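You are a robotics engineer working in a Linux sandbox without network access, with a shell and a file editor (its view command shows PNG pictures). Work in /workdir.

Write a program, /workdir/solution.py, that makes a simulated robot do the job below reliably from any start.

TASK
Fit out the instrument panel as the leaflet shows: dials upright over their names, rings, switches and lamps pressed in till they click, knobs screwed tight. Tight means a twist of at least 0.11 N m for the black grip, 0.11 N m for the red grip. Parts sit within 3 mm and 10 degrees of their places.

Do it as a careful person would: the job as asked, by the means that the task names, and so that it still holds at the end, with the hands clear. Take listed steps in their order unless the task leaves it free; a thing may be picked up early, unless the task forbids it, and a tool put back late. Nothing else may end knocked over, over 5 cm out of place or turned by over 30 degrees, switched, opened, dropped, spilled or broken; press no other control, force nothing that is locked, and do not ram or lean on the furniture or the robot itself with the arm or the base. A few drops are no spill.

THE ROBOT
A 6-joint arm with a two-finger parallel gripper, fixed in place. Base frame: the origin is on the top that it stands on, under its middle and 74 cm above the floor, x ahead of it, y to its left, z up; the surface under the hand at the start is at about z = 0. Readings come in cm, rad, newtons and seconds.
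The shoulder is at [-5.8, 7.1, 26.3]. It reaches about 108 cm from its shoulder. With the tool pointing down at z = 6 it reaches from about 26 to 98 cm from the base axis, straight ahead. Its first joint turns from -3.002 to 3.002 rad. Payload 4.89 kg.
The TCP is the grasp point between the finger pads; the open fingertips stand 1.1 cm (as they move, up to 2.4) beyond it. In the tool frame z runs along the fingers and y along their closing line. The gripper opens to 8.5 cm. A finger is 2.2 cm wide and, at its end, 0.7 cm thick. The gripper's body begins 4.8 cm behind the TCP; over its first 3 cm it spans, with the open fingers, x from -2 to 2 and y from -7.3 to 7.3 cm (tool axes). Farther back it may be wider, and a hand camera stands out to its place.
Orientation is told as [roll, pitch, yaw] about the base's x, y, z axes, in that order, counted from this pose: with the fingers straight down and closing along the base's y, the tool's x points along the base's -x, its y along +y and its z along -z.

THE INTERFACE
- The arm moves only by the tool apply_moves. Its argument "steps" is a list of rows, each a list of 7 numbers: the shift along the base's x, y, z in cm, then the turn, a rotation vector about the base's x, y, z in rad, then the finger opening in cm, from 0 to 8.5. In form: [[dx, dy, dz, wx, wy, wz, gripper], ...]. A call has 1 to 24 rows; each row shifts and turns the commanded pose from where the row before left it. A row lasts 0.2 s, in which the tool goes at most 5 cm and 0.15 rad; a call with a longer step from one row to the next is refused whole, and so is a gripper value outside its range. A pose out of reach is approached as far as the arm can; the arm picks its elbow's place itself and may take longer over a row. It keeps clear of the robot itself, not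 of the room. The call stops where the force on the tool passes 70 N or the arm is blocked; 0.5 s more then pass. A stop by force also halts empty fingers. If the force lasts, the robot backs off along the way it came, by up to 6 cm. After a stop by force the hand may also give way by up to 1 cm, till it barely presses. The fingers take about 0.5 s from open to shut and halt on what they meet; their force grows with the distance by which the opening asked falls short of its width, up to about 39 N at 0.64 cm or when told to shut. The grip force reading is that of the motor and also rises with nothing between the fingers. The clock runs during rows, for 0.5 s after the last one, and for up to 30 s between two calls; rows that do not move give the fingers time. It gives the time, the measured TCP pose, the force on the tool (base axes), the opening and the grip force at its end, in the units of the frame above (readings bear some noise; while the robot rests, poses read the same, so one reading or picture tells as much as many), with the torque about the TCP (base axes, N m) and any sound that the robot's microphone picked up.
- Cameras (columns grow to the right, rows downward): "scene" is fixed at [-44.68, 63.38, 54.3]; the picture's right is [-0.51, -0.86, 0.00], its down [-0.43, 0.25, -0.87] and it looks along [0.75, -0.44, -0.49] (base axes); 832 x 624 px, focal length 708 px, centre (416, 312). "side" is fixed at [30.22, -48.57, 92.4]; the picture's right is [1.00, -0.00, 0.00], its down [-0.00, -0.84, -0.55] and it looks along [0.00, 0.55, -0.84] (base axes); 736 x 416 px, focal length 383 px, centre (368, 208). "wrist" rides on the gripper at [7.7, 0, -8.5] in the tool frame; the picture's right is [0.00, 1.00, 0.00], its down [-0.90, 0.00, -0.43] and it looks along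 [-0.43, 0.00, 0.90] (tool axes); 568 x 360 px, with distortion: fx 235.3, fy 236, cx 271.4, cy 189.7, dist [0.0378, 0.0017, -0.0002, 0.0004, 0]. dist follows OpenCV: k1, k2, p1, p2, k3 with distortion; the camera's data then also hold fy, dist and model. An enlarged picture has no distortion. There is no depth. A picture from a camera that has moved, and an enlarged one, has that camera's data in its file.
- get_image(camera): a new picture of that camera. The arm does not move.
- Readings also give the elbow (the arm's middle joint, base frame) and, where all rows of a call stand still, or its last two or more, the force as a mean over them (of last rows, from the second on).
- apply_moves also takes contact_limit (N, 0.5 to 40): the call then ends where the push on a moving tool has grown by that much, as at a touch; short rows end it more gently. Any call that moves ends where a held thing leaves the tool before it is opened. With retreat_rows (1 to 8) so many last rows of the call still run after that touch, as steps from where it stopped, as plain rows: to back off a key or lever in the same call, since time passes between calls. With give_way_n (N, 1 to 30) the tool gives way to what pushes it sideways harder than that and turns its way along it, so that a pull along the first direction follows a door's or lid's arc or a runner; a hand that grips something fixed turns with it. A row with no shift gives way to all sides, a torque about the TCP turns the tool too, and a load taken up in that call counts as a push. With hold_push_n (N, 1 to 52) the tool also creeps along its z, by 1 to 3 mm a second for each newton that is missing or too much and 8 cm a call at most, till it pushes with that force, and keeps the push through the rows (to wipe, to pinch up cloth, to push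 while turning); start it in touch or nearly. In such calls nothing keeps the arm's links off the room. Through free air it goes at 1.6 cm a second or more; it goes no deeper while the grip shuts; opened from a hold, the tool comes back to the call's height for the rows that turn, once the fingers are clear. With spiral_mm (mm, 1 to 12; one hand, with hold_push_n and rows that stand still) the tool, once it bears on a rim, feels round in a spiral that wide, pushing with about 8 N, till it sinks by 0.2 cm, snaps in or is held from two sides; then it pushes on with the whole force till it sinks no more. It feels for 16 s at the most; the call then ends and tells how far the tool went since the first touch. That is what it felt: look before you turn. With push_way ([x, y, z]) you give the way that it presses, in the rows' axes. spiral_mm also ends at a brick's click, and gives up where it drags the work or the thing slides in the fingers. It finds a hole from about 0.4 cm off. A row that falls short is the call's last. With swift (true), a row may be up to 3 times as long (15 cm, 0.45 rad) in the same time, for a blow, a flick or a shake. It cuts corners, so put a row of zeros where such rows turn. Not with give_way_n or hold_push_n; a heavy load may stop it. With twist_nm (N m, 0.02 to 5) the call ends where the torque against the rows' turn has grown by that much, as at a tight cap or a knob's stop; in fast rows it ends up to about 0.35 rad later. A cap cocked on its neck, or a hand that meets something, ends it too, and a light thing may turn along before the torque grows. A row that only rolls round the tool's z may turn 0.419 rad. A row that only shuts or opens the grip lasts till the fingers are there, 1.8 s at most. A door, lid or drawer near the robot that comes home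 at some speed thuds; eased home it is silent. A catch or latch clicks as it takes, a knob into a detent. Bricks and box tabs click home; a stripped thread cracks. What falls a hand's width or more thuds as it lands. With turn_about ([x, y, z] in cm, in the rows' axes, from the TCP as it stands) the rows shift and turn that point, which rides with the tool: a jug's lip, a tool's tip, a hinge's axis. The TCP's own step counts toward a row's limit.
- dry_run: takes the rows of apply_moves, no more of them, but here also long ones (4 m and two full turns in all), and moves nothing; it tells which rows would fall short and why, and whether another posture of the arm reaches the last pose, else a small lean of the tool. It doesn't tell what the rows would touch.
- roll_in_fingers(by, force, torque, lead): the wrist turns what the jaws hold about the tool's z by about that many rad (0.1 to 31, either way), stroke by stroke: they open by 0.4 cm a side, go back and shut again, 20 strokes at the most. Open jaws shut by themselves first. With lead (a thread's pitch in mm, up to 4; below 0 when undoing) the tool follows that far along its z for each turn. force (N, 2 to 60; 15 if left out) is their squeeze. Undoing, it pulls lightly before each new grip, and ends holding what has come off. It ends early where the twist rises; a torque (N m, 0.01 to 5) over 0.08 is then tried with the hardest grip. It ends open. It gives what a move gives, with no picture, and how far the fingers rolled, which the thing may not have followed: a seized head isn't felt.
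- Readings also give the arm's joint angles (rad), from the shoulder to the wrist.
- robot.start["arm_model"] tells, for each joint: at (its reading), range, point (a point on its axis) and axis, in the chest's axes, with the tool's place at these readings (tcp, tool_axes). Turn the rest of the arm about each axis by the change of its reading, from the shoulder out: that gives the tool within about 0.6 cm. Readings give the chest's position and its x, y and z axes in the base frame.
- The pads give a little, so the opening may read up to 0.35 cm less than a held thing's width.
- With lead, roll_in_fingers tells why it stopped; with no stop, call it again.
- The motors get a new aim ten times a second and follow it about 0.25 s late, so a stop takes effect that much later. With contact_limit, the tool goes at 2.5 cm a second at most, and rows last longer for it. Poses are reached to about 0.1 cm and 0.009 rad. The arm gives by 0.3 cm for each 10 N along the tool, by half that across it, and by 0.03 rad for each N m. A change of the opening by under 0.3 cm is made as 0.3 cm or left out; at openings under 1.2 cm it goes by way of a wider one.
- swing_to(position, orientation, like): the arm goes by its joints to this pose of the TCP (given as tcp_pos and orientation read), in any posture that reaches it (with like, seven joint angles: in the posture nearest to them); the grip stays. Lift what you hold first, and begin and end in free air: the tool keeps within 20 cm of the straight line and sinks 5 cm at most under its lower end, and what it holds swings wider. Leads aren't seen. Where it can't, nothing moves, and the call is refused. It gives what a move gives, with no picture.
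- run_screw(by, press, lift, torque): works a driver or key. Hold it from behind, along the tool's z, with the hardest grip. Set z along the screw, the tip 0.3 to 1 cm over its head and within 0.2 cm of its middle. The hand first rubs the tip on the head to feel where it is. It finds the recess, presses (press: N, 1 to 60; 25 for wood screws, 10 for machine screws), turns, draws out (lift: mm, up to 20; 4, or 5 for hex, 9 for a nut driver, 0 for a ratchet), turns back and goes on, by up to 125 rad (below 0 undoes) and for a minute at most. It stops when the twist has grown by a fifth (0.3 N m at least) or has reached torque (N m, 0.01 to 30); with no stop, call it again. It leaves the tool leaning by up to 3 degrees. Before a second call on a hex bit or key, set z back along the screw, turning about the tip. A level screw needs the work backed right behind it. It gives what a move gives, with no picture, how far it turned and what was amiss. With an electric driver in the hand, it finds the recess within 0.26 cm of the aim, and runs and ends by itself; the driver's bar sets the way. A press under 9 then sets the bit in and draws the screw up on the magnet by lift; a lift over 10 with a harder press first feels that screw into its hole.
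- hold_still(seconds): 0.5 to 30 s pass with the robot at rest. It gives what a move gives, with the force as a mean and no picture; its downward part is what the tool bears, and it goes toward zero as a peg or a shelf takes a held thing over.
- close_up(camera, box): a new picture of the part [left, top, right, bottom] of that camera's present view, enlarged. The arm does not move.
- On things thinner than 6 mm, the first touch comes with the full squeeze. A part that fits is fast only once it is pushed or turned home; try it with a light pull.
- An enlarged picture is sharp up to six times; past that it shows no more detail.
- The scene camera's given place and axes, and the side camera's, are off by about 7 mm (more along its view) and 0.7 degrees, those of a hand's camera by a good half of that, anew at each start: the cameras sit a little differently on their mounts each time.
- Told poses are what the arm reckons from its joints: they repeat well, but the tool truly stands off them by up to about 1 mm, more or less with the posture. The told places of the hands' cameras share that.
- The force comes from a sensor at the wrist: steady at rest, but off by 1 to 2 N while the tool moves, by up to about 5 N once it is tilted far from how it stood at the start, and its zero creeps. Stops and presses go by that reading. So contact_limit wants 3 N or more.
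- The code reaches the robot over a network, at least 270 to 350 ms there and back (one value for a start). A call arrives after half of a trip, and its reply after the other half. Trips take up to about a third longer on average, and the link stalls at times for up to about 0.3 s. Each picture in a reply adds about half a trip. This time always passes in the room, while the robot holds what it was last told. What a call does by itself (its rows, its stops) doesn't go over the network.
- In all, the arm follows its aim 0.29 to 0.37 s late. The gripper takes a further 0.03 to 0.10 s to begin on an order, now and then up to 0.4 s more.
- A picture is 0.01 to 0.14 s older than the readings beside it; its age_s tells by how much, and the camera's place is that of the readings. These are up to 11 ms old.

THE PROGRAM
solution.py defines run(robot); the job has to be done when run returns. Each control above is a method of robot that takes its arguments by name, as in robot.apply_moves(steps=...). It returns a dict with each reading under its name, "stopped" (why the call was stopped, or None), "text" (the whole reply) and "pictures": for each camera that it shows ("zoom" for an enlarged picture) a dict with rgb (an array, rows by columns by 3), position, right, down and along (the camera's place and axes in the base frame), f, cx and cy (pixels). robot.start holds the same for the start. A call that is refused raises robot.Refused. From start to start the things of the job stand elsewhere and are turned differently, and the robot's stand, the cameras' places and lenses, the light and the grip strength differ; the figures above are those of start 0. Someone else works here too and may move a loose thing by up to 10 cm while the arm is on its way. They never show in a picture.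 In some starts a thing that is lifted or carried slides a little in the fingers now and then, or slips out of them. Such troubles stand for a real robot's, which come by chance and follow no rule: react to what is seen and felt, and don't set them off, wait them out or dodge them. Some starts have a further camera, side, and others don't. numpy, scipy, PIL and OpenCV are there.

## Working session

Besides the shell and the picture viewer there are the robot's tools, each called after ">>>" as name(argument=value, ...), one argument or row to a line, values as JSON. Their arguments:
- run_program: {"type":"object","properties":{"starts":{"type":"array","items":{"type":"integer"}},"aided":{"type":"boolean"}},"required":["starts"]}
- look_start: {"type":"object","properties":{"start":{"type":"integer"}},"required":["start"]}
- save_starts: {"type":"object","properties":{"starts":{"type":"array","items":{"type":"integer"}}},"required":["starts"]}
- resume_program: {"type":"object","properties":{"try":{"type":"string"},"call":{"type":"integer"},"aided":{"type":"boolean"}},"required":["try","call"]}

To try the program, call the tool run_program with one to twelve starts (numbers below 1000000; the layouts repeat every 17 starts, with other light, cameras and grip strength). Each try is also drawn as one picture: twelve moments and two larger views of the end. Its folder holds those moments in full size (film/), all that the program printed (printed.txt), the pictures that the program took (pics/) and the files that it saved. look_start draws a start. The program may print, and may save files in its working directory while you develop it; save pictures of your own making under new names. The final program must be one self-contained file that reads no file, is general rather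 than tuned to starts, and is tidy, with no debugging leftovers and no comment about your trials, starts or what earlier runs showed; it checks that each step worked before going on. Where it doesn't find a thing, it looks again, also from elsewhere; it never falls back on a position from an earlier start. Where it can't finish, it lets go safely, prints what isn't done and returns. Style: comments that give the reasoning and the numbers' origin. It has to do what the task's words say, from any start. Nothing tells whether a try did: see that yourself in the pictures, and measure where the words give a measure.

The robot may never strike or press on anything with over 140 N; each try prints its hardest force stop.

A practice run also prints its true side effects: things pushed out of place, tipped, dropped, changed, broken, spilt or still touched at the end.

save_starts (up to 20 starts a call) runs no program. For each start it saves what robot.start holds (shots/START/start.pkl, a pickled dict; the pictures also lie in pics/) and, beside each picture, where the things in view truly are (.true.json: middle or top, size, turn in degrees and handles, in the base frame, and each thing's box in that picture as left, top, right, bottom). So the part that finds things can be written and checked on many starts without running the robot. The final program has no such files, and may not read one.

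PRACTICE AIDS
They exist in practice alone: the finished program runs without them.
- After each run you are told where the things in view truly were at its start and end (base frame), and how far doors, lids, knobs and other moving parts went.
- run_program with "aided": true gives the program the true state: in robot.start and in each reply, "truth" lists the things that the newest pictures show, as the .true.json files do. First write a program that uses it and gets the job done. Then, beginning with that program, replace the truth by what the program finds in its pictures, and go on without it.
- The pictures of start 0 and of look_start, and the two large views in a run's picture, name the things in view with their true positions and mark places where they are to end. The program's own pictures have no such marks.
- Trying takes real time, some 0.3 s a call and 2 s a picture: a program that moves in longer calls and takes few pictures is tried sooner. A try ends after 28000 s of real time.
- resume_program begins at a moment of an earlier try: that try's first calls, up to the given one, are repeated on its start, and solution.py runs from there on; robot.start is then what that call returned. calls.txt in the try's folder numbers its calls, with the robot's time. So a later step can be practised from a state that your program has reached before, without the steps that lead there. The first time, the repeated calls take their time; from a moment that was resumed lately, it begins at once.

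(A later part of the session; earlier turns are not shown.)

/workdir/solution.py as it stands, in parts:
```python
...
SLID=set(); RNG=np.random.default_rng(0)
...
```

```bash
cd /workdir && cat src/*.py > solution.py && for d in runs/058_*; do echo $d firm $(grep -c "firm" $d/short.txt) spiral $(grep -c "spiral from" $d/short.txt) caught $(grep -c "caught True" $d/short.txt) $(grep -o "passed its limit at [0-9]*" $d/trace.txt | awk '{print $5}'); grep "!!" $d/short.txt | sort | uniq -c; done
```

```text
runs/058_start12052 firm 24 spiral 4 caught 0
      1   !! fit it did not go into its seat
      1   !! fit it was lost in lifting
      1   !! grip it was lost in lifting
      1   !! insert it did not go into its seat
runs/058_start12053 firm 27 spiral 4 caught 2
runs/058_start12055 firm 18 spiral 1 caught 0
runs/058_start12056 firm 15 spiral 0 caught 0
runs/058_start12061 firm 24 spiral 2 caught 1
runs/058_start12062 firm 17 spiral 2 caught 0
runs/058_start12068 firm 18 spiral 2 caught 0
```

```bash
cd /workdir && rm -rf bak/src_058 && cp -r src bak/src_058 && cp solution.py bak/solution_058.py && grep -B22 -A10 "!! insert" runs/058_start12052/short.txt | cut -c1-120; grep -B4 -A10 "!! grip" runs/058_start12052/short.txt | cut -c1-140; cmp solution.py <(cat src/*.py) && grep -c "SLID\|EXTRA" solution.py
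```

```text
  in 0.00 [0.01 0.04]  
  check fuel gauge [0.   0.09] -0.8 0.97
speed gauge 222.7 1 #119
  seen speed gauge [0. 0.] -0.1 0.94
  SLID -0.28
  grip True lean 0.5 posture 1 gap 4.81
  firm True 2.06 [29.12 26.55]
  firm True 2.11 [28.87 26.77]
  in 0.10 [ 0.32 -0.17]  
  check speed gauge [0.09 0.  ] 0.1 0.97
horizon gauge 287.5 1 #153
  seen horizon gauge [0. 0.] 0.1 0.96
  SLID -0.50
  firm True 2.17 [35.85 21.74]
  firm True 2.22 [35.42 21.93]
  firm True 2.00 [36.14 21.6 ]
  firm True 2.19 [35.62 21.67]
  firm True 2.22 [36.05 21.95]
  firm True 2.11 [35.94 21.48]
  firm True 2.22 [35.74 22.08]
  firm True 2.13 [35.82 21.83]
  spiral from z 8.31
  !! insert it did not go into its seat
  !! fit it did not go into its seat
  put away 4.77
horizon gauge 442.3 1 #225
  seen horizon gauge [-0.05  0.  ] 0.0 0.97
  seen horizon gauge [0. 0.] 0.1 0.97
  in 0.00 [ 0.02 -0.02]  
  check horizon gauge [0.   0.09] 0.3 0.99
altitude gauge 486.2 1 #254
  seen altitude gauge [0. 0.] -0.1 0.94
  SLID 0.35
  search 18 True 18
fuel gauge 117.8 1 #62
  seen fuel gauge [0. 0.] -0.0 0.95
  SLID 0.55
  !! grip it was lost in lifting
  !! fit it was lost in lifting
  put away 3.8
fuel gauge 144.9 1 #78
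  fallen fuel gauge 18 3 12 [17.1 34.1  1.9] tilt 5 score 0.66 true []
  fallen fuel gauge 21 3 3 [16.9 34.1  1.8] tilt 3 score 0.63 true []
  seen fuel gauge [0. 0.] 0.2 0.93
  in 0.00 [0.01 0.04]  
  check fuel gauge [0.   0.09] -0.8 0.97
speed gauge 222.7 1 #119
  seen speed gauge [0. 0.] -0.1 0.94
0
```

>>> run_program(
  starts=[13001,13002,13003,13004,13005,13006,13007,13008,13009,13010,13011,13012],
)

```text
start 13001: the program ran to its end; ended at 1395 s after 618 calls; force stops 0; side effects: none; picture: runs/059_start13001/film.png
truly, at the start (base frame, cm): fuel gauge middle [33.8, 35.0, 1.7], turned -76.0 degrees; speed gauge middle [12.4, 32.3, 1.7], turned -88.0 degrees; horizon gauge middle [34.0, 46.1, 1.7], turned -85.0 degrees; altitude gauge middle [27.3, 53.5, 1.7], turned -26.0 degrees; engine gauge middle [20.3, 41.6, 1.7], turned -82.0 degrees; starter key middle [43.5, -22.0, 2.6], turned -90.0 degrees; bezel ring middle [17.2, -5.2, 0.8], turned -90.0 degrees; bezel ring middle [22.8, -14.2, 0.8], turned -70.0 degrees; bezel ring middle [19.4, -34.1, 0.8], turned -101.0 degrees; bezel ring middle [39.1, -9.9, 0.8], turned -62.0 degrees; bezel ring middle [29.2, -26.5, 0.8], turned -66.0 degrees; toggle middle [43.5, 46.5, 2.6], turned -90.0 degrees; toggle middle [43.5, 42.0, 2.6], turned -90.0 degrees; toggle middle [43.5, 37.5, 2.6], turned -90.0 degrees; red lens middle [43.5, -26.5, 2.4], turned -90.0 degrees; green lens middle [43.5, -17.5, 2.4], turned -90.0 degrees
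truly, at the end (base frame, cm): fuel gauge middle [33.8, 23.7, 3.5], turned -90.0 degrees; speed gauge middle [39.6, 17.8, 3.5], turned -92.0 degrees; horizon gauge middle [40.7, 10.0, 3.5], turned -90.0 degrees; altitude gauge middle [39.5, 2.2, 3.5], turned -90.0 degrees; engine gauge middle [33.7, -3.7, 3.5], turned -90.0 degrees; starter key middle [33.5, 10.0, 4.9], turned -90.0 degrees; bezel ring middle [33.7, -3.7, 4.8], turned -45.0 degrees; bezel ring middle [40.7, 10.0, 4.8], turned 65.0 degrees; bezel ring middle [39.5, 2.2, 4.8], turned -27.0 degrees; bezel ring middle [39.5, 17.8, 4.8], turned 13.0 degrees; bezel ring middle [33.7, 23.7, 4.8], turned 114.0 degrees; toggle middle [28.5, 14.5, 4.5], turned -90.0 degrees; toggle middle [28.5, 10.0, 4.5], turned -90.0 degrees; toggle middle [28.5, 5.5, 4.5], turned -90.0 degrees; red lens middle [33.5, 14.5, 4.3], turned -45.0 degrees; green lens middle [33.5, 5.5, 4.3], turned -60.0 degrees
The panel is fitted out.

start 13002: the program ran to its end; ended at 1358 s after 586 calls; force stops 1, the hardest at 71 N; side effects: none; picture: runs/059_start13002/film.png
truly, at the start (base frame, cm): fuel gauge middle [36.1, 49.9, 1.7], turned -67.0 degrees; speed gauge middle [14.2, 52.0, 1.7], turned -120.0 degrees; horizon gauge middle [22.2, 54.3, 1.7], turned -106.0 degrees; altitude gauge middle [35.5, 64.8, 1.7], turned -50.0 degrees; engine gauge middle [26.6, 63.5, 1.7], turned -123.0 degrees; starter key middle [43.5, -2.0, 2.6], turned -90.0 degrees; bezel ring middle [22.7, 8.0, 0.8], turned -71.0 degrees; bezel ring middle [17.4, -5.6, 0.8], turned -81.0 degrees; bezel ring middle [33.3, -18.1, 0.8], turned -91.0 degrees; bezel ring middle [36.7, 5.3, 0.8], turned -87.0 degrees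; bezel ring middle [27.4, -5.0, 0.8], turned -81.0 degrees; toggle middle [43.5, 66.5, 2.6], turned -90.0 degrees; toggle middle [43.5, 62.0, 2.6], turned -90.0 degrees; toggle middle [43.5, 57.5, 2.6], turned -90.0 degrees; red lens middle [43.5, -6.5, 2.4], turned -90.0 degrees; green lens middle [43.5, 2.5, 2.4], turned -90.0 degrees
truly, at the end (base frame, cm): fuel gauge middle [33.7, 43.7, 3.5], turned -90.0 degrees; speed gauge middle [39.5, 37.8, 3.5], turned -90.0 degrees; horizon gauge middle [40.7, 30.1, 3.5], turned -90.0 degrees; altitude gauge middle [39.4, 22.2, 3.5], turned -90.0 degrees; engine gauge middle [33.7, 16.4, 3.5], turned -90.0 degrees; starter key middle [33.5, 30.0, 4.9], turned -90.0 degrees; bezel ring middle [39.5, 22.2, 4.8], turned -12.0 degrees; bezel ring middle [33.7, 16.3, 4.8], turned 11.0 degrees; bezel ring middle [39.5, 37.8, 4.8], turned 29.0 degrees; bezel ring middle [33.7, 43.7, 4.8], turned -72.0 degrees; bezel ring middle [40.7, 30.0, 4.8], turned -51.0 degrees; toggle middle [28.5, 30.0, 4.5], turned -90.0 degrees; toggle middle [28.5, 25.5, 4.5], turned -90.0 degrees; toggle middle [28.5, 34.5, 4.5], turned -90.0 degrees; red lens middle [33.5, 34.5, 4.3], turned 0.0 degrees; green lens middle [33.5, 25.5, 4.3], turned -90.0 degrees
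The panel is fitted out.

start 13003: the program ran to its end; ended at 1405 s after 615 calls; force stops 0; side effects: none; picture: runs/059_start13003/film.png
truly, at the start (base frame, cm): fuel gauge middle [23.7, 36.5, 1.7], turned -29.0 degrees; speed gauge middle [0.2, 20.2, 1.7], turned -108.0 degrees; horizon gauge middle [11.7, 33.3, 1.7], turned -13.0 degrees; altitude gauge middle [-6.1, 27.7, 1.7], turned -2.0 degrees; engine gauge middle [-0.2, 38.7, 1.7], turned -35.0 degrees; starter key middle [60.5, 1.1, 2.6], turned -45.0 degrees; bezel ring middle [33.8, -12.9, 0.8], turned -50.0 degrees; bezel ring middle [45.3, -16.1, 0.8], turned -53.0 degrees; bezel ring middle [56.3, -18.1, 0.8], turned -64.0 degrees; bezel ring middle [47.6, -1.1, 0.8], turned -52.0 degrees; bezel ring middle [53.6, -8.5, 0.8], turned -37.0 degrees; toggle middle [12.0, 49.5, 2.6], turned -45.0 degrees; toggle middle [15.2, 46.3, 2.6], turned -45.0 degrees; toggle middle [18.4, 43.1, 2.6], turned -45.0 degrees; red lens middle [63.6, -2.1, 2.4], turned -45.0 degrees; green lens middle [57.3, 4.2, 2.4], turned -45.0 degrees
truly, at the end (base frame, cm): fuel gauge middle [21.2, 26.5, 3.5], turned -44.0 degrees; speed gauge middle [29.5, 26.4, 3.5], turned -45.0 degrees; horizon gauge middle [35.9, 21.7, 3.5], turned -45.0 degrees; altitude gauge middle [40.6, 15.3, 3.5], turned -45.0 degrees; engine gauge middle [40.6, 7.0, 3.5], turned -45.0 degrees; starter key middle [30.7, 16.6, 4.9], turned -45.0 degrees; bezel ring middle [40.6, 7.1, 4.8], turned -21.0 degrees; bezel ring middle [40.5, 15.3, 4.8], turned 22.0 degrees; bezel ring middle [35.9, 21.7, 4.8], turned 26.0 degrees; bezel ring middle [21.2, 26.4, 4.8], turned 53.0 degrees; bezel ring middle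 [29.5, 26.4, 4.8], turned -7.0 degrees; toggle middle [24.0, 16.3, 4.5], turned -45.0 degrees; toggle middle [27.2, 13.1, 4.5], turned -45.0 degrees; toggle middle [30.4, 9.9, 4.5], turned -45.0 degrees; red lens middle [27.6, 19.8, 4.3], turned -45.0 degrees; green lens middle [33.9, 13.4, 4.3], turned -15.0 degrees
The panel is fitted out.

start 13004: the program ran to its end; ended at 1415 s after 626 calls; force stops 0; side effects: none; picture: runs/059_start13004/film.png
truly, at the start (base frame, cm): fuel gauge middle [18.7, 33.8, 1.7], turned -28.0 degrees; speed gauge middle [4.7, 17.3, 1.7], turned -77.0 degrees; horizon gauge middle [7.5, 30.1, 1.7], turned -49.0 degrees; altitude gauge middle [-9.9, 32.6, 1.7], turned -3.0 degrees; engine gauge middle [5.2, 41.8, 1.7], turned -85.0 degrees; starter key middle [60.5, 1.1, 2.6], turned -45.0 degrees; bezel ring middle [32.6, -10.2, 0.8], turned -67.0 degrees; bezel ring middle [43.3, -5.9, 0.8], turned -44.0 degrees; bezel ring middle [49.3, -17.6, 0.8], turned -63.0 degrees; bezel ring middle [51.1, 7.2, 0.8], turned -83.0 degrees; bezel ring middle [57.5, -5.1, 0.8], turned -49.0 degrees; toggle middle [12.0, 49.5, 2.6], turned -45.0 degrees; toggle middle [15.2, 46.3, 2.6], turned -45.0 degrees; toggle middle [18.4, 43.1, 2.6], turned -45.0 degrees; red lens middle [63.6, -2.1, 2.4], turned -45.0 degrees; green lens middle [57.3, 4.2, 2.4], turned -45.0 degrees
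truly, at the end (base frame, cm): fuel gauge middle [21.2, 26.4, 3.5], turned -45.0 degrees; speed gauge middle [29.5, 26.5, 3.5], turned -45.0 degrees; horizon gauge middle [35.8, 21.7, 3.5], turned -45.0 degrees; altitude gauge middle [40.5, 15.4, 3.5], turned -45.0 degrees; engine gauge middle [40.6, 7.1, 3.5], turned -45.0 degrees; starter key middle [30.8, 16.6, 4.9], turned -46.0 degrees; bezel ring middle [40.6, 7.1, 4.8], turned -52.0 degrees; bezel ring middle [35.9, 21.7, 4.8], turned 31.0 degrees; bezel ring middle [21.2, 26.4, 4.8], turned 26.0 degrees; bezel ring middle [29.5, 26.4, 4.8], turned -24.0 degrees; bezel ring middle [40.5, 15.3, 4.8], turned -49.0 degrees; toggle middle [24.0, 16.3, 4.5], turned -45.0 degrees; toggle middle [30.4, 9.9, 4.5], turned -45.0 degrees; toggle middle [27.2, 13.1, 4.5], turned -45.0 degrees; red lens middle [27.6, 19.8, 4.3], turned 0.0 degrees; green lens middle [33.9, 13.4, 4.3], turned -60.0 degrees
The panel is fitted out.

start 13005: the program ran to its end; ended at 1390 s after 624 calls; force stops 0; side effects: none; picture: runs/059_start13005/film.png
truly, at the start (base frame, cm): fuel gauge middle [17.8, 33.2, 1.7], turned -15.0 degrees; speed gauge middle [6.8, 28.2, 1.7], turned -63.0 degrees; horizon gauge middle [7.6, 44.9, 1.7], turned -54.0 degrees; altitude gauge middle [-6.5, 31.5, 1.7], turned 14.0 degrees; engine gauge middle [0.2, 38.3, 1.7], turned -49.0 degrees; starter key middle [60.5, 1.0, 2.6], turned -45.0 degrees; bezel ring middle [29.4, -10.7, 0.8], turned -30.0 degrees; bezel ring middle [46.8, -11.3, 0.8], turned -19.0 degrees; bezel ring middle [52.5, -21.3, 0.8], turned -76.0 degrees; bezel ring middle [47.0, 1.6, 0.8], turned -44.0 degrees; bezel ring middle [54.9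, -5.8, 0.8], turned -30.0 degrees; toggle middle [12.0, 49.5, 2.6], turned -45.0 degrees; toggle middle [15.2, 46.3, 2.6], turned -45.0 degrees; toggle middle [18.4, 43.1, 2.6], turned -45.0 degrees; red lens middle [63.6, -2.1, 2.4], turned -45.0 degrees; green lens middle [57.3, 4.2, 2.4], turned -45.0 degrees
truly, at the end (base frame, cm): fuel gauge middle [21.2, 26.4, 3.5], turned -43.0 degrees; speed gauge middle [29.5, 26.3, 3.5], turned -45.0 degrees; horizon gauge middle [35.8, 21.7, 3.5], turned -45.0 degrees; altitude gauge middle [40.5, 15.3, 3.5], turned -45.0 degrees; engine gauge middle [40.6, 7.0, 3.5], turned -45.0 degrees; starter key middle [30.7, 16.6, 4.9], turned -45.0 degrees; bezel ring middle [40.6, 7.1, 4.8], turned 60.0 degrees; bezel ring middle [35.9, 21.7, 4.8], turned 70.0 degrees; bezel ring middle [40.5, 15.3, 4.8], turned -1.0 degrees; bezel ring middle [21.2, 26.4, 4.8], turned -43.0 degrees; bezel ring middle [29.5, 26.4, 4.8], turned 30.0 degrees; toggle middle [27.2, 13.1, 4.5], turned -45.0 degrees; toggle middle [30.4, 9.9, 4.5], turned -45.0 degrees; toggle middle [24.0, 16.3, 4.5], turned -45.0 degrees; red lens middle [27.6, 19.8, 4.4], turned -45.0 degrees; green lens middle [33.9, 13.4, 4.3], turned -15.0 degrees
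The panel is fitted out.

start 13006: the program ran to its end; ended at 1442 s after 625 calls; force stops 0; side effects: none; picture: runs/059_start13006/film.png
truly, at the start (base frame, cm): fuel gauge middle [39.7, 31.5, 1.7], turned -77.0 degrees; speed gauge middle [18.2, 21.8, 1.7], turned -89.0 degrees; horizon gauge middle [34.3, 42.6, 1.7], turned -80.0 degrees; altitude gauge middle [16.7, 51.8, 1.7], turned -14.0 degrees; engine gauge middle [12.7, 38.9, 1.7], turned -82.0 degrees; starter key middle [43.5, -22.0, 2.6], turned -90.0 degrees; bezel ring middle [19.2, -3.7, 0.8], turned -75.0 degrees; bezel ring middle [22.0, -18.1, 0.8], turned -111.0 degrees; bezel ring middle [13.8, -28.8, 0.8], turned -97.0 degrees; bezel ring middle [35.2, -14.0, 0.8], turned -81.0 degrees; bezel ring middle [26.8, -27.9, 0.8], turned -81.0 degrees; toggle middle [43.5, 46.5, 2.6], turned -90.0 degrees; toggle middle [43.5, 42.0, 2.6], turned -90.0 degrees; toggle middle [43.5, 37.5, 2.6], turned -90.0 degrees; red lens middle [43.5, -26.5, 2.4], turned -90.0 degrees; green lens middle [43.5, -17.5, 2.4], turned -90.0 degrees
truly, at the end (base frame, cm): fuel gauge middle [33.7, 23.7, 3.5], turned -89.0 degrees; speed gauge middle [39.5, 17.9, 3.5], turned -90.0 degrees; horizon gauge middle [40.7, 10.1, 3.5], turned -89.0 degrees; altitude gauge middle [39.5, 2.2, 3.5], turned -90.0 degrees; engine gauge middle [33.7, -3.6, 3.5], turned -90.0 degrees; starter key middle [33.5, 10.0, 4.9], turned -90.0 degrees; bezel ring middle [33.7, -3.7, 4.8], turned -75.0 degrees; bezel ring middle [40.7, 10.0, 4.8], turned 39.0 degrees; bezel ring middle [39.5, 2.2, 4.8], turned -82.0 degrees; bezel ring middle [33.7, 23.7, 4.8], turned 54.0 degrees; bezel ring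 middle [39.5, 17.8, 4.8], turned 84.0 degrees; toggle middle [28.5, 14.5, 4.5], turned -90.0 degrees; toggle middle [28.5, 5.5, 4.5], turned -90.0 degrees; toggle middle [28.5, 10.0, 4.5], turned -90.0 degrees; red lens middle [33.5, 14.5, 4.3], turned -45.0 degrees; green lens middle [33.5, 5.5, 4.3], turned -60.0 degrees
The panel is fitted out.

start 13007: the program ran to its end; ended at 1460 s after 638 calls; force stops 0; side effects: none; picture: runs/059_start13007/film.png
truly, at the start (base frame, cm): fuel gauge middle [25.8, 36.4, 1.7], turned -45.0 degrees; speed gauge middle [16.3, 32.5, 1.7], turned -53.0 degrees; horizon gauge middle [8.9, 28.0, 1.7], turned -22.0 degrees; altitude gauge middle [-7.3, 27.7, 1.7], turned -27.0 degrees; engine gauge middle [6.9, 43.1, 1.7], turned -68.0 degrees; starter key middle [60.5, 1.1, 2.6], turned -45.0 degrees; bezel ring middle [39.3, -7.5, 0.8], turned -44.0 degrees; bezel ring middle [46.8, -10.9, 0.8], turned -50.0 degrees; bezel ring middle [53.8, -16.7, 0.8], turned -38.0 degrees; bezel ring middle [47.4, 4.7, 0.8], turned -54.0 degrees; bezel ring middle [52.6, -4.2, 0.8], turned -18.0 degrees; toggle middle [12.0, 49.5, 2.6], turned -45.0 degrees; toggle middle [15.2, 46.3, 2.6], turned -45.0 degrees; toggle middle [18.4, 43.1, 2.6], turned -45.0 degrees; red lens middle [63.6, -2.1, 2.4], turned -45.0 degrees; green lens middle [57.3, 4.2, 2.4], turned -45.0 degrees
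truly, at the end (base frame, cm): fuel gauge middle [21.2, 26.5, 3.5], turned -44.0 degrees; speed gauge middle [29.4, 26.4, 3.5], turned -42.0 degrees; horizon gauge middle [35.9, 21.7, 3.5], turned -45.0 degrees; altitude gauge middle [40.5, 15.4, 3.5], turned -45.0 degrees; engine gauge middle [40.6, 7.1, 3.5], turned -45.0 degrees; starter key middle [30.7, 16.6, 4.9], turned -45.0 degrees; bezel ring middle [40.6, 7.1, 4.8], turned 1.0 degrees; bezel ring middle [35.9, 21.7, 4.8], turned -50.0 degrees; bezel ring middle [40.5, 15.3, 4.8], turned 23.0 degrees; bezel ring middle [29.5, 26.4, 4.8], turned 21.0 degrees; bezel ring middle [21.2, 26.4, 4.8], turned 87.0 degrees; toggle middle [24.0, 16.3, 4.5], turned -45.0 degrees; toggle middle [30.4, 9.9, 4.5], turned -45.0 degrees; toggle middle [27.2, 13.1, 4.5], turned -45.0 degrees; red lens middle [27.6, 19.8, 4.3], turned 0.0 degrees; green lens middle [33.9, 13.4, 4.3], turned -60.0 degrees
The panel is fitted out.

start 13008: the program ran to its end; ended at 1375 s after 619 calls; force stops 0; side effects: none; picture: runs/059_start13008/film.png
truly, at the start (base frame, cm): fuel gauge middle [76.3, -28.9, 1.7], turned -153.0 degrees; speed gauge middle [77.0, -11.8, 1.7], turned 164.0 degrees; horizon gauge middle [85.3, -29.4, 1.7], turned 155.0 degrees; altitude gauge middle [98.4, -18.5, 1.7], turned -101.0 degrees; engine gauge middle [89.6, -11.4, 1.7], turned 170.0 degrees; starter key middle [23.0, -38.5, 2.6], turned -180.0 degrees; bezel ring middle [42.2, -8.5, 0.8], turned 145.0 degrees; bezel ring middle [25.2, -10.0, 0.8], turned -148.0 degrees; bezel ring middle [24.8, -20.5, 0.8], turned -143.0 degrees; bezel ring middle [31.0, -30.2, 0.8], turned -175.0 degrees; bezel ring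 middle [18.0, -30.9, 0.8], turned 159.0 degrees; toggle middle [91.5, -38.5, 2.6], turned -180.0 degrees; toggle middle [87.0, -38.5, 2.6], turned -180.0 degrees; toggle middle [82.5, -38.5, 2.6], turned -180.0 degrees; red lens middle [18.5, -38.5, 2.4], turned -180.0 degrees; green lens middle [27.5, -38.5, 2.4], turned -180.0 degrees
truly, at the end (base frame, cm): fuel gauge middle [68.8, -28.7, 3.5], turned -180.0 degrees; speed gauge middle [62.9, -34.5, 3.5], turned -180.0 degrees; horizon gauge middle [55.0, -35.7, 3.5], turned 180.0 degrees; altitude gauge middle [47.2, -34.5, 3.5], turned -180.0 degrees; engine gauge middle [41.3, -28.7, 3.5], turned 180.0 degrees; starter key middle [55.0, -28.5, 4.9], turned -180.0 degrees; bezel ring middle [62.8, -34.5, 4.8], turned 115.0 degrees; bezel ring middle [41.3, -28.7, 4.8], turned -178.0 degrees; bezel ring middle [47.2, -34.5, 4.8], turned -98.0 degrees; bezel ring middle [68.7, -28.7, 4.8], turned -100.0 degrees; bezel ring middle [55.0, -35.7, 4.8], turned 159.0 degrees; toggle middle [50.5, -23.5, 4.5], turned 180.0 degrees; toggle middle [55.0, -23.5, 4.5], turned 180.0 degrees; toggle middle [59.5, -23.5, 4.5], turned 180.0 degrees; red lens middle [59.5, -28.5, 4.3], turned -105.0 degrees; green lens middle [50.5, -28.5, 4.3], turned -120.0 degrees
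The panel is fitted out.

start 13009: the program ran to its end; ended at 1444 s after 634 calls; force stops 0; side effects: none; picture: runs/059_start13009/film.png
truly, at the start (base frame, cm): fuel gauge middle [40.7, 28.3, 1.7], turned -62.0 degrees; speed gauge middle [32.0, 35.2, 1.7], turned -160.0 degrees; horizon gauge middle [33.6, 46.3, 1.7], turned -88.0 degrees; altitude gauge middle [25.4, 53.2, 1.7], turned -13.0 degrees; engine gauge middle [15.7, 42.0, 1.7], turned -115.0 degrees; starter key middle [43.5, -22.0, 2.6], turned -90.0 degrees; bezel ring middle [22.3, -12.5, 0.8], turned -72.0 degrees; bezel ring middle [17.7, -22.5, 0.8], turned -86.0 degrees; bezel ring middle [19.3, -34.6, 0.8], turned -91.0 degrees; bezel ring middle [35.6, -14.6, 0.8], turned -106.0 degrees; bezel ring middle [27.1, -21.5, 0.8], turned -68.0 degrees; toggle middle [43.5, 46.5, 2.6], turned -90.0 degrees; toggle middle [43.5, 42.0, 2.6], turned -90.0 degrees; toggle middle [43.5, 37.5, 2.6], turned -90.0 degrees; red lens middle [43.5, -26.5, 2.4], turned -90.0 degrees; green lens middle [43.5, -17.5, 2.4], turned -90.0 degrees
truly, at the end (base frame, cm): fuel gauge middle [33.7, 23.7, 3.5], turned -90.0 degrees; speed gauge middle [39.6, 17.8, 3.5], turned -90.0 degrees; horizon gauge middle [40.8, 10.0, 3.5], turned -91.0 degrees; altitude gauge middle [39.5, 2.2, 3.5], turned -90.0 degrees; engine gauge middle [33.7, -3.6, 3.5], turned -90.0 degrees; starter key middle [33.5, 10.0, 4.9], turned -90.0 degrees; bezel ring middle [40.7, 10.0, 4.8], turned 18.0 degrees; bezel ring middle [33.7, -3.7, 4.8], turned -86.0 degrees; bezel ring middle [39.5, 2.2, 4.8], turned 44.0 degrees; bezel ring middle [33.7, 23.7, 4.8], turned -91.0 degrees; bezel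 ring middle [39.5, 17.8, 4.8], turned 22.0 degrees; toggle middle [28.5, 14.5, 4.5], turned -90.0 degrees; toggle middle [28.5, 5.5, 4.5], turned -90.0 degrees; toggle middle [28.5, 10.0, 4.5], turned -90.0 degrees; red lens middle [33.5, 14.5, 4.3], turned 15.0 degrees; green lens middle [33.5, 5.5, 4.3], turned -60.0 degrees
The panel is fitted out.

start 13010: the program ran to its end; ended at 1796 s after 863 calls; force stops 0; side effects: none; picture: runs/059_start13010/film.png
truly, at the start (base frame, cm): fuel gauge middle [37.5, 30.8, 1.7], turned -77.0 degrees; speed gauge middle [15.8, 29.3, 1.7], turned -161.0 degrees; horizon gauge middle [36.9, 40.3, 1.7], turned -89.0 degrees; altitude gauge middle [21.4, 52.2, 1.7], turned -4.0 degrees; engine gauge middle [18.0, 38.5, 1.7], turned -121.0 degrees; starter key middle [43.5, -22.0, 2.6], turned -90.0 degrees; bezel ring middle [18.7, -14.2, 0.8], turned -107.0 degrees; bezel ring middle [24.8, -23.5, 0.8], turned -112.0 degrees; bezel ring middle [24.8, -35.7, 0.8], turned -122.0 degrees; bezel ring middle [33.2, -13.1, 0.8], turned -105.0 degrees; bezel ring middle [35.4, -26.2, 0.8], turned -104.0 degrees; toggle middle [43.5, 46.5, 2.6], turned -90.0 degrees; toggle middle [43.5, 42.0, 2.6], turned -90.0 degrees; toggle middle [43.5, 37.5, 2.6], turned -90.0 degrees; red lens middle [43.5, -26.5, 2.4], turned -90.0 degrees; green lens middle [43.5, -17.5, 2.4], turned -90.0 degrees
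truly, at the end (base frame, cm): 
Stopped at the bezel ring: it did not go into its seat.
Not fitted: bezel ring, toggle, toggle, toggle, red lens, green lens, black knob, red knob, starter key.

start 13011: the program ran to its end; ended at 1571 s after 695 calls; force stops 0; side effects: none; picture: runs/059_start13011/film.png
truly, at the start (base frame, cm): fuel gauge middle [43.3, 19.5, 1.7], turned -54.0 degrees; speed gauge middle [20.5, 19.5, 1.7], turned -141.0 degrees; horizon gauge middle [35.3, 26.7, 1.7], turned -88.0 degrees; altitude gauge middle [12.0, 36.1, 1.7], turned -64.0 degrees; engine gauge middle [24.7, 28.1, 1.7], turned -92.0 degrees; starter key middle [43.5, -32.0, 2.6], turned -90.0 degrees; bezel ring middle [16.8, -12.3, 0.8], turned -92.0 degrees; bezel ring middle [19.5, -22.3, 0.8], turned -56.0 degrees; bezel ring middle [12.6, -34.1, 0.8], turned -93.0 degrees; bezel ring middle [43.9, -17.3, 0.8], turned -99.0 degrees; bezel ring middle [35.1, -34.8, 0.8], turned -53.0 degrees; toggle middle [43.5, 36.5, 2.6], turned -90.0 degrees; toggle middle [43.5, 32.0, 2.6], turned -90.0 degrees; toggle middle [43.5, 27.5, 2.6], turned -90.0 degrees; red lens middle [43.5, -36.5, 2.4], turned -90.0 degrees; green lens middle [43.5, -27.5, 2.4], turned -90.0 degrees
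truly, at the end (base frame, cm): fuel gauge middle [33.7, 13.7, 3.5], turned -89.0 degrees; speed gauge middle [39.5, 7.8, 3.5], turned -90.0 degrees; horizon gauge middle [40.7, 0.1, 3.5], turned -90.0 degrees; altitude gauge middle [39.5, -7.8, 3.5], turned -90.0 degrees; engine gauge middle [33.8, -13.6, 3.5], turned -91.0 degrees; starter key middle [33.5, 0.1, 4.9], turned -90.0 degrees; bezel ring middle [33.7, -13.7, 4.8], turned -48.0 degrees; bezel ring middle [39.5, 7.8, 4.8], turned 19.0 degrees; bezel ring middle [39.5, -7.8, 4.8], turned 5.0 degrees; bezel ring middle [40.7, 0.0, 4.8], turned -54.0 degrees; bezel ring middle [33.7, 13.7, 4.8], turned 82.0 degrees; toggle middle [28.5, 4.5, 4.5], turned -90.0 degrees; toggle middle [28.5, 0.0, 4.5], turned -90.0 degrees; toggle middle [28.5, -4.5, 4.5], turned -90.0 degrees; red lens middle [33.5, 4.5, 4.3], turned -45.0 degrees; green lens middle [33.5, -4.5, 4.3], turned -60.0 degrees
The panel is fitted out.

start 13012: the program ran to its end; ended at 719 s after 341 calls; force stops 0; side effects: none; picture: runs/059_start13012/film.png
truly, at the start (base frame, cm): fuel gauge middle [25.4, 35.5, 1.7], turned -33.0 degrees; speed gauge middle [10.5, 31.1, 1.7], turned -50.0 degrees; horizon gauge middle [7.5, 40.2, 1.7], turned -56.0 degrees; altitude gauge middle [-10.0, 34.3, 1.7], turned -2.0 degrees; engine gauge middle [0.9, 32.8, 1.7], turned -48.0 degrees; starter key middle [60.5, 1.1, 2.6], turned -45.0 degrees; bezel ring middle [34.1, -6.7, 0.8], turned -53.0 degrees; bezel ring middle [42.4, -11.2, 0.8], turned -27.0 degrees; bezel ring middle [50.2, -24.9, 0.8], turned -28.0 degrees; bezel ring middle [47.1, 1.1, 0.8], turned -44.0 degrees; bezel ring middle [58.9, -6.5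, 0.8], turned -59.0 degrees; toggle middle [12.0, 49.5, 2.6], turned -45.0 degrees; toggle middle [15.2, 46.3, 2.6], turned -45.0 degrees; toggle middle [18.4, 43.1, 2.6], turned -45.0 degrees; red lens middle [63.6, -2.1, 2.4], turned -45.0 degrees; green lens middle [57.3, 4.2, 2.4], turned -45.0 degrees
truly, at the end (base frame, cm): fuel gauge middle [34.2, 34.2, 1.7], turned -32.0 degrees; speed gauge middle [10.5, 31.1, 1.7], turned -50.0 degrees; horizon gauge middle [7.5, 40.2, 1.7], turned -56.0 degrees; altitude gauge middle [-10.0, 34.3, 1.7], turned -2.0 degrees; engine gauge middle [0.9, 32.8, 1.7], turned -48.0 degrees; starter key middle [60.5, 1.1, 2.6], turned -45.0 degrees; bezel ring middle [34.1, -6.7, 0.8], turned -53.0 degrees; bezel ring middle [42.4, -11.2, 0.8], turned -27.0 degrees; bezel ring middle [50.2, -24.9, 0.8], turned -28.0 degrees; bezel ring middle [47.1, 1.1, 0.8], turned -44.0 degrees; bezel ring middle [58.9, -6.5, 0.8], turned -59.0 degrees; toggle middle [12.0, 49.5, 2.6], turned -45.0 degrees; toggle middle [15.2, 46.3, 2.6], turned -45.0 degrees; toggle middle [18.4, 43.1, 2.6], turned -45.0 degrees; red lens middle [63.6, -2.1, 2.4], turned -45.0 degrees; green lens middle [57.3, 4.2, 2.4], turned -45.0 degrees
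Stopped at the fuel gauge: it could not be gripped.
Not fitted: fuel gauge, speed gauge, horizon gauge, altitude gauge, engine gauge, bezel ring, bezel ring, bezel ring, bezel ring, bezel ring, toggle, toggle, toggle, red lens, green lens, black knob, red knob, starter key.
```

View /workdir/runs/059_start13012/film.png

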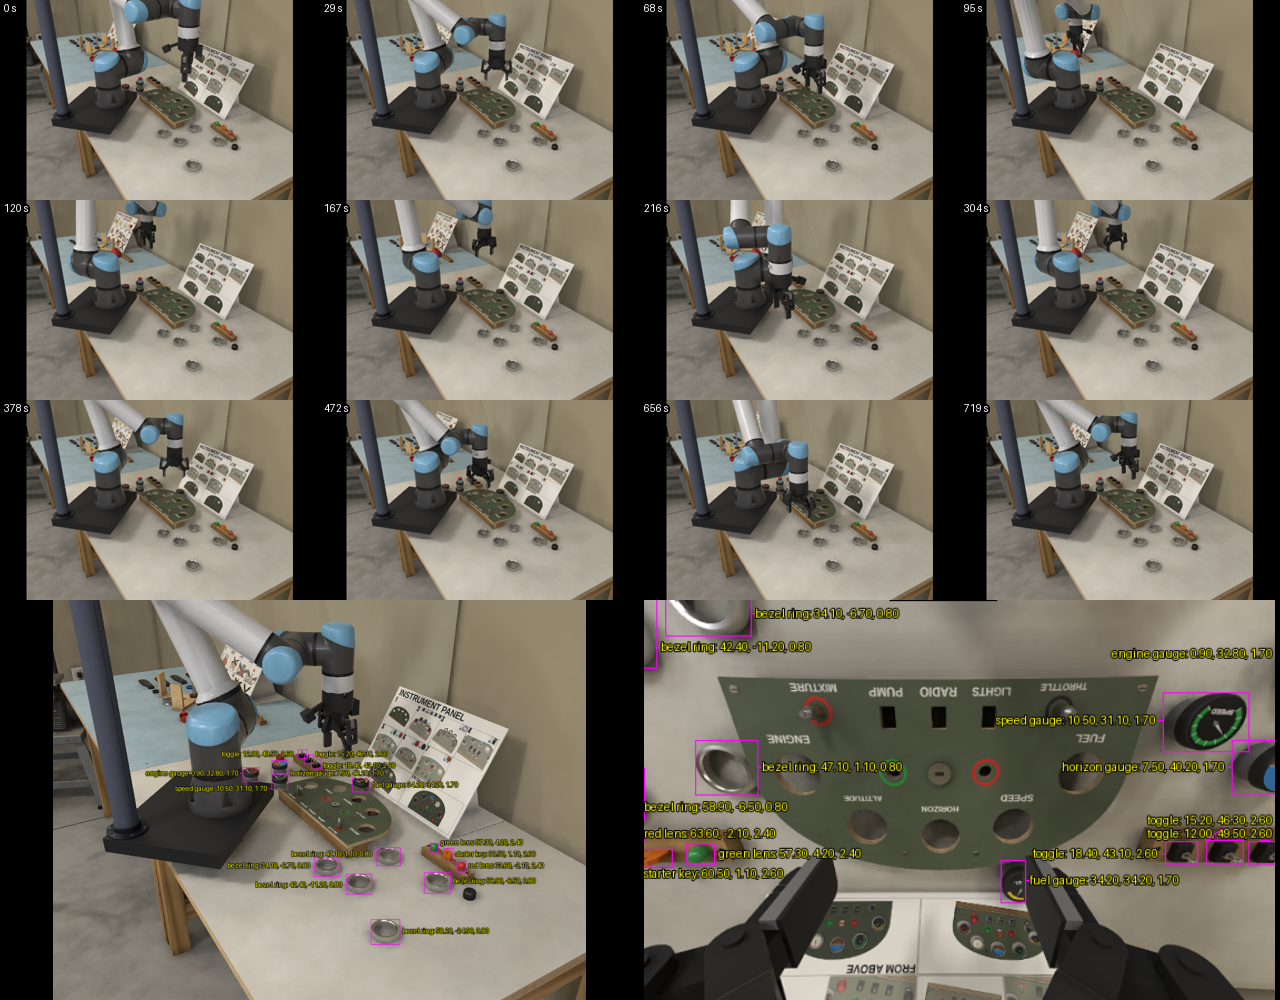

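View /workdir/runs/059_start13010/film.png

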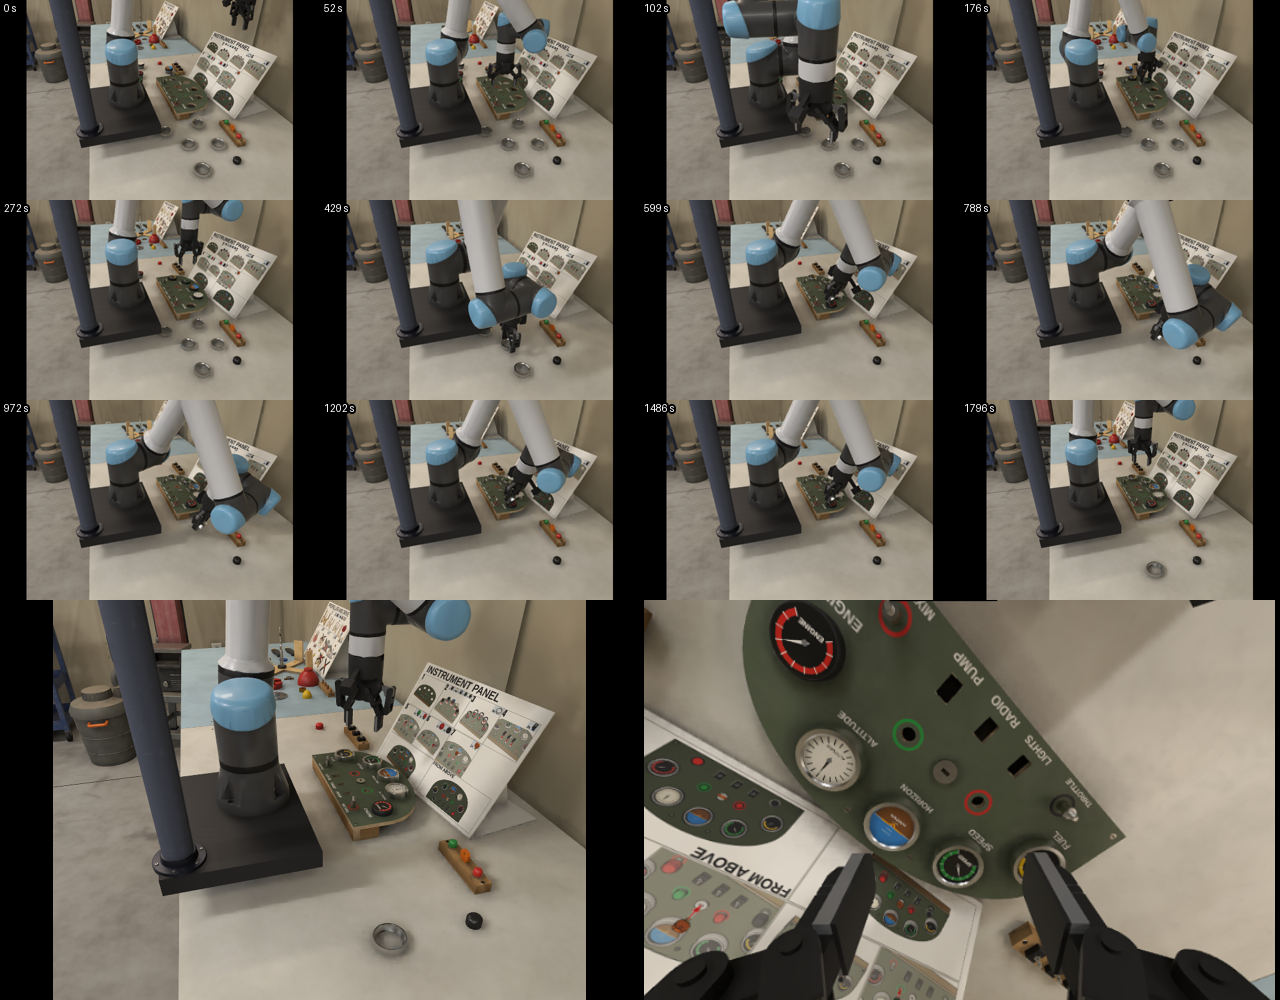

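```bash
cd /workdir && cat build.sh && ./build.sh && cat src/50_bench.py
```

```text
#!/bin/sh
cd /workdir; cat src/*.py dev/devlog.py dev/run.py > solution.py; python3 -c "import solution"


# ---------------------------------------------------------------------------------------------
# The bench
# ---------------------------------------------------------------------------------------------

OVER_ALL = PARTS_TOP + 1.4      # clears every part
ON_RACKS = ("toggle", "lens", "key")
SEARCH_MIDDLE, SEARCH_HALF = np.array([0.0, -7.0]), np.array([62.0, 31.0])   # the bench, in the panel's frame

# Where the panel is measured from: place, height, turn and posture.  Headings all round tell the camera's
# shift from the panel's, heights tell it from a tilt, and the flipped wrist reverses its own joints' errors.
PANEL_STOPS = [((0, 5), 14, 0.0, USUAL), ((-12, 0), 14, 1.2, USUAL), ((-6, 0), 20, 2.2, USUAL),
               ((12, 0), 14, -1.2, USUAL), ((6, 0), 20, -2.2, USUAL),
               ((0, -2), 12, 0.0, FLIPPED), ((-11, -2), 12, 1.2, FLIPPED), ((11, -2), 12, -1.2, FLIPPED)]


class Bench:
    """What is known of the bench: the panel, the loose parts, and how to look for them."""

    def __init__(self, arm, mover):
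        self.arm, self.mover, self.kin = arm, mover, arm.kin
        self.panel = self.board = self.white = None     # its pose, its body, and the bench's colour
        self.left = list(STEPS)
        self.studs, self.racks, self.parts, self.fitted = [], [], [], []
        self.cells = self.likely = self.unseen = None   # places on the bench, and their weights in a search
        self.viewpoints = []

    @property
    def wanted(self):
        return [name for name, _ in self.left]

    def set_panel(self, panel, spare=0.0):
        """Takes the panel's pose, with the leaflet that leans back behind it and the wall."""
        self.panel = panel
        self.board = prism(panel.to_base(PANEL_OUTLINE), 0.0, PANEL_TOP)
        self.studs = [post(panel.to_base(xy), 0.6, 0.0, STUD_TOP) for xy in STUDS.values()]

        def behind(normals, offsets):
            normals = np.array(normals, float) @ turn3(panel.angle).T
            return Solid(normals, np.array(offsets) + spare + normals[:, :2] @ panel.origin)

        leaflet = behind([(0, -1, 0.45), (1, 0, 0), (-1, 0, 0), (0, 0, 1)], [-14, 22, 22, 28])
        self.kin.tall = [leaflet, behind([(0, -1, 0)], [-37])]
        self.mover.solids = STAND + self.kin.tall
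        self.mover.floor = OVER_ALL
        self.mover.swing_bearing = self.kin.bearing(panel.origin)

    def go_over_panel(self, xy, z, turn, posture=None):
        """Goes to the lowest pose in reach over a place on the panel; `turn` counts from its up."""
        heading = self.panel.angle + np.pi / 2 + turn
        return any(self.mover.reach(Pose(at_height(self.panel.to_base(xy), z + lift), heading), posture)
                   for lift in (0, 3, 6, 10))

    def measure_panel(self, guess):
        """Looks at a guessed panel from above, then fits it and the errors of the arm's readings
        together: the seats have less than 1 mm of play."""
        self.set_panel(guess, spare=4.0)
        if not any(self.go_over_panel((0, 0), 27, turn, USUAL) for turn in (0.0, 0.8, -0.8)):
            return False
        view = self.arm.look()
        score, panel = spot_panel(view, guess.origin, 32, 0.4)
        if score < 0.35:
            return False
        self.set_panel(panel, spare=1.0)
        beside = at_height(panel.to_base(level_grid((0, -5), (40, 15), 1.0)), 0.0)
        self.white = bench_colour(view.sample(view.project(beside[view.in_sight(beside)])))
        views = [self.arm.look(at_height(panel.to_base(PANEL_OUTLINE), PANEL_TOP))]
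        for xy, z, turn, posture in PANEL_STOPS:
            if self.go_over_panel(xy, z, turn, posture):
                views.append(self.arm.look(at_height(level_grid(panel.to_base(np.array(xy) * 0.7), 9.0, 9.0),
                                                     PANEL_TOP)))
        panel, errors, share = fit_panel(views, panel)
        if share < 0.65 or len(views) < 4:
            return False
        self.arm.correct(errors)
        self.set_panel(panel)
        return True

    def panel_guesses(self):
        """The start pictures first, then the hand camera from high poses all round."""
        guesses = [spot_panel(View(picture), (35, 0), 100, 0.8)
                   for picture in self.arm.robot.start["pictures"].values()]
        yield from (panel for score, panel in sorted(guesses, key=lambda guess: -guess[0]) if score > 0.25)
        for bearing in (0.0, 0.7, -0.7, 1.4, -1.4):
            self.kin.tall, self.mover.solids, self.mover.floor = [], list(STAND), 32.0
            pose = Pose(at_height(self.kin.shoulder[:2] + 33 * unit(bearing), 42.0), bearing)
            if self.mover.reach(pose):
                score, panel = spot_panel(self.arm.look(), pose.p, 60, 0.8)
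                if score > 0.25:
                    yield panel

    def find_panel(self):
        self.arm.go(self.arm.pose.at(max(self.arm.p[2], 38.0)))    # above the leaflet, wherever it stands
        if not any(self.measure_panel(guess) for guess in self.panel_guesses()):
            self.panel = None
            raise Trouble("the panel was not found")
        self.plan_survey()

    def plan_survey(self):
        """Works out which bench cells each of a set of viewpoints shows well."""
        local = level_grid(SEARCH_MIDDLE, SEARCH_HALF - 2, 3.0).reshape(-1, 2)
        away = prism(PANEL_OUTLINE, -1, 1).distance(at_height(local, 0.0))
        cells = at_height(self.panel.to_base(local), 1.0)
        free = (away > 1) & (np.min([solid.distance(cells) for solid in self.mover.solids], axis=0) > 1)
        self.cells, self.likely = cells[free], np.exp(-away[free] / 15)
        self.unseen = np.ones(len(self.cells))
        for xy in level_grid((0, -10), (50, 20), 10.0).reshape(-1, 2):
            for turn in np.arange(8) * np.pi / 4:
                pose = Pose(at_height(self.panel.to_base(xy), 23.0), self.panel.angle + turn)
                if (self.kin.allows(pose, USUAL, 0.1) is None
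                        or clearance(self.mover.skin([pose]), self.mover.solids) < 3):
                    continue
                self.viewpoints.append((pose, self.shown(self.arm.view_from(pose), self.cells)))

    def shown(self, view, points, slant=1.0):
        """Whether parts at these points would be in full view, within a slant from the plumb line."""
        good = np.linalg.norm(points[:, :2] - view.c[:2], axis=1) < slant * (view.c[2] - points[:, 2])
        for shift in at_height(2.6 * unit(np.arange(4) * np.pi / 2), 0.0):
            good &= view.in_sight(points + shift)
        for solid in self.mover.solids + [self.board]:
            good &= ~solid.hides(view.c, points)
        return good

    def look(self):
        """Takes a picture from where the hand stands, and brings the list of parts up to date."""
        view = self.arm.look()

        def usable(points):
            local = self.panel.from_base(points)
            return (self.shown(view, points, 1.15) & (abs(local - SEARCH_MIDDLE) < SEARCH_HALF).all(-1)
                    & (self.board.distance(at_height(points, 1.0)) > 0.7))

        found = find_parts(view, self.white, self.wanted, usable, self.panel.angle)
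        for old in self.parts:
            if old.name not in self.wanted or any(new.name == old.name and np.linalg.norm(new.xy - old.xy) < 2
                                                  for new in found):
                continue
            # Glare may hide a part once; a dial that was seen elsewhere has been moved.
            if self.shown(view, old.middle[None], 0.8)[0]:
                old.score /= 2
            if old.score > SURE[old.kind] / 2 and all(np.linalg.norm(new.xy - old.xy) > 2 for new in found):
                found.append(old)
            elif old.kind == "gauge" and old.score > SURE["gauge"] / 2 and all(new.name != old.name for new in found):
                found = [new for new in found if new.kind != "ring" or np.linalg.norm(new.xy - old.xy) > 2] + [old]
        self.parts = found
        for part in found:
            if part.kind in ON_RACKS and all(rack.distance(at_height(part.xy, 1.0)) > -0.5 for rack in self.racks):
                self.racks.append(block(part.xy, self.panel.angle, (2.3, 1.55), 0.0, RACK_TOP))

    def look_around(self, near=None):
        """Looks from the viewpoint that shows most of what is least well seen, or of what lies
        round a place."""
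        likely = self.likely if near is None else np.exp(-np.linalg.norm(self.cells[:, :2] - near, axis=1) / 6)

        def worth(viewpoint):
            pose, shown = viewpoint
            way = abs(self.kin.joints(pose, USUAL) - self.arm.reading["joint angles"]).max()
            return (likely * self.unseen)[shown].sum() / (1 + way / 12)

        for pose, shown in sorted(self.viewpoints, key=worth, reverse=True)[:30]:
            if self.mover.reach(pose, USUAL, OPEN):
                self.unseen[shown] *= 0.04
                return self.look()
        raise Trouble("no viewpoint is in reach")

    def named(self, name):
        return [part for part in self.parts if part.name == name]

    def forget(self, part):
        self.parts = [other for other in self.parts
                      if other.kind != part.kind or np.linalg.norm(other.xy - part.xy) > 2]

    def forget_around(self, xy):
        self.parts = [part for part in self.parts if np.linalg.norm(part.xy - xy) > 10]
        self.racks = [rack for rack in self.racks if rack.distance(at_height(xy, 1.0)) > 5]

    def search(self, names, near=None):
        """Looks around till a part for each of the names is known; False if the bench has been
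        gone over twice in vain."""
        self.unseen[:] = 1.0
        for _ in range(16):
            if all(len(self.named(name)) >= names.count(name) for name in names):
                return True
            self.look_around(near if self.unseen.min() > 1e-3 else None)
        return False

    def views_round(self, place, half, unhidden):
        """Enlarged pictures of a square from three sides, as far as the hand gets there; if `unhidden`,
        only from where its middle shows."""
        views = []
        for heading in self.arm.pose.heading + np.array([0, 2, -2, 1, -1, 3]) * np.pi / 3:
            poses = [Pose(place + at_height(-back * unit(heading), z), heading)
                     for back, z in ((4, 12), (0, 12), (8, 18), (0, 18))]
            poses = (pose for pose in poses if not unhidden or self.shown(self.arm.view_from(pose), place[None])[0])
            if len(views) < 3 and any(self.mover.reach(pose, USUAL, OPEN) for pose in poses):
                views.append(self.arm.look(at_height(level_grid(place, half, half), place[2])))
        return views

    def find_fallen(self, name, near):
        """Looks for a part that may lie any way up, from a place outwards; None if it isn't found.
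        What looks like it in wide pictures is checked in close ones."""
        def fit(views, places):
            if len(views) < 2 or not places:
                return None
            return FallenFit(views, name, self.white, self.obstacles(), self.parts + self.fitted).best(places)

        centres = self.panel.to_base(level_grid(SEARCH_MIDDLE, (48, 16), 16.0).reshape(-1, 2))
        checked = []
        for centre in [near] + sorted(centres, key=lambda centre: np.linalg.norm(centre - near))[:9]:
            wide = self.views_round(at_height(centre, 2.5), 12.0, False)
            places = likely_places(wide, name, self.white, centre, 11.0, 12)
            for _ in range(3):
                part = fit(wide, [place for place in places
                                  if all(np.linalg.norm(place[0][:2] - xy) > 2.5 for xy in checked)])
                if part is None or part.score < FALLEN_MAYBE:
                    break
                checked.append(part.xy)
                close = self.views_round(part.middle, 4.5, True)
                part = fit(close, [(part.middle, np.zeros(3))]
                           + likely_places(close, name, self.white, part.xy, 3.5, 2))
                if part is not None and part.score > (FALLEN_RING_SURE if part.kind == "ring" else FALLEN_SURE):
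                    return part
        return None

    def obstacles(self, but=None):
        """Everything that the fingers might meet."""
        parts = [part.solid for part in self.parts + self.fitted if part is not but]
        return self.mover.solids + self.racks + [self.board] + self.studs + parts
```

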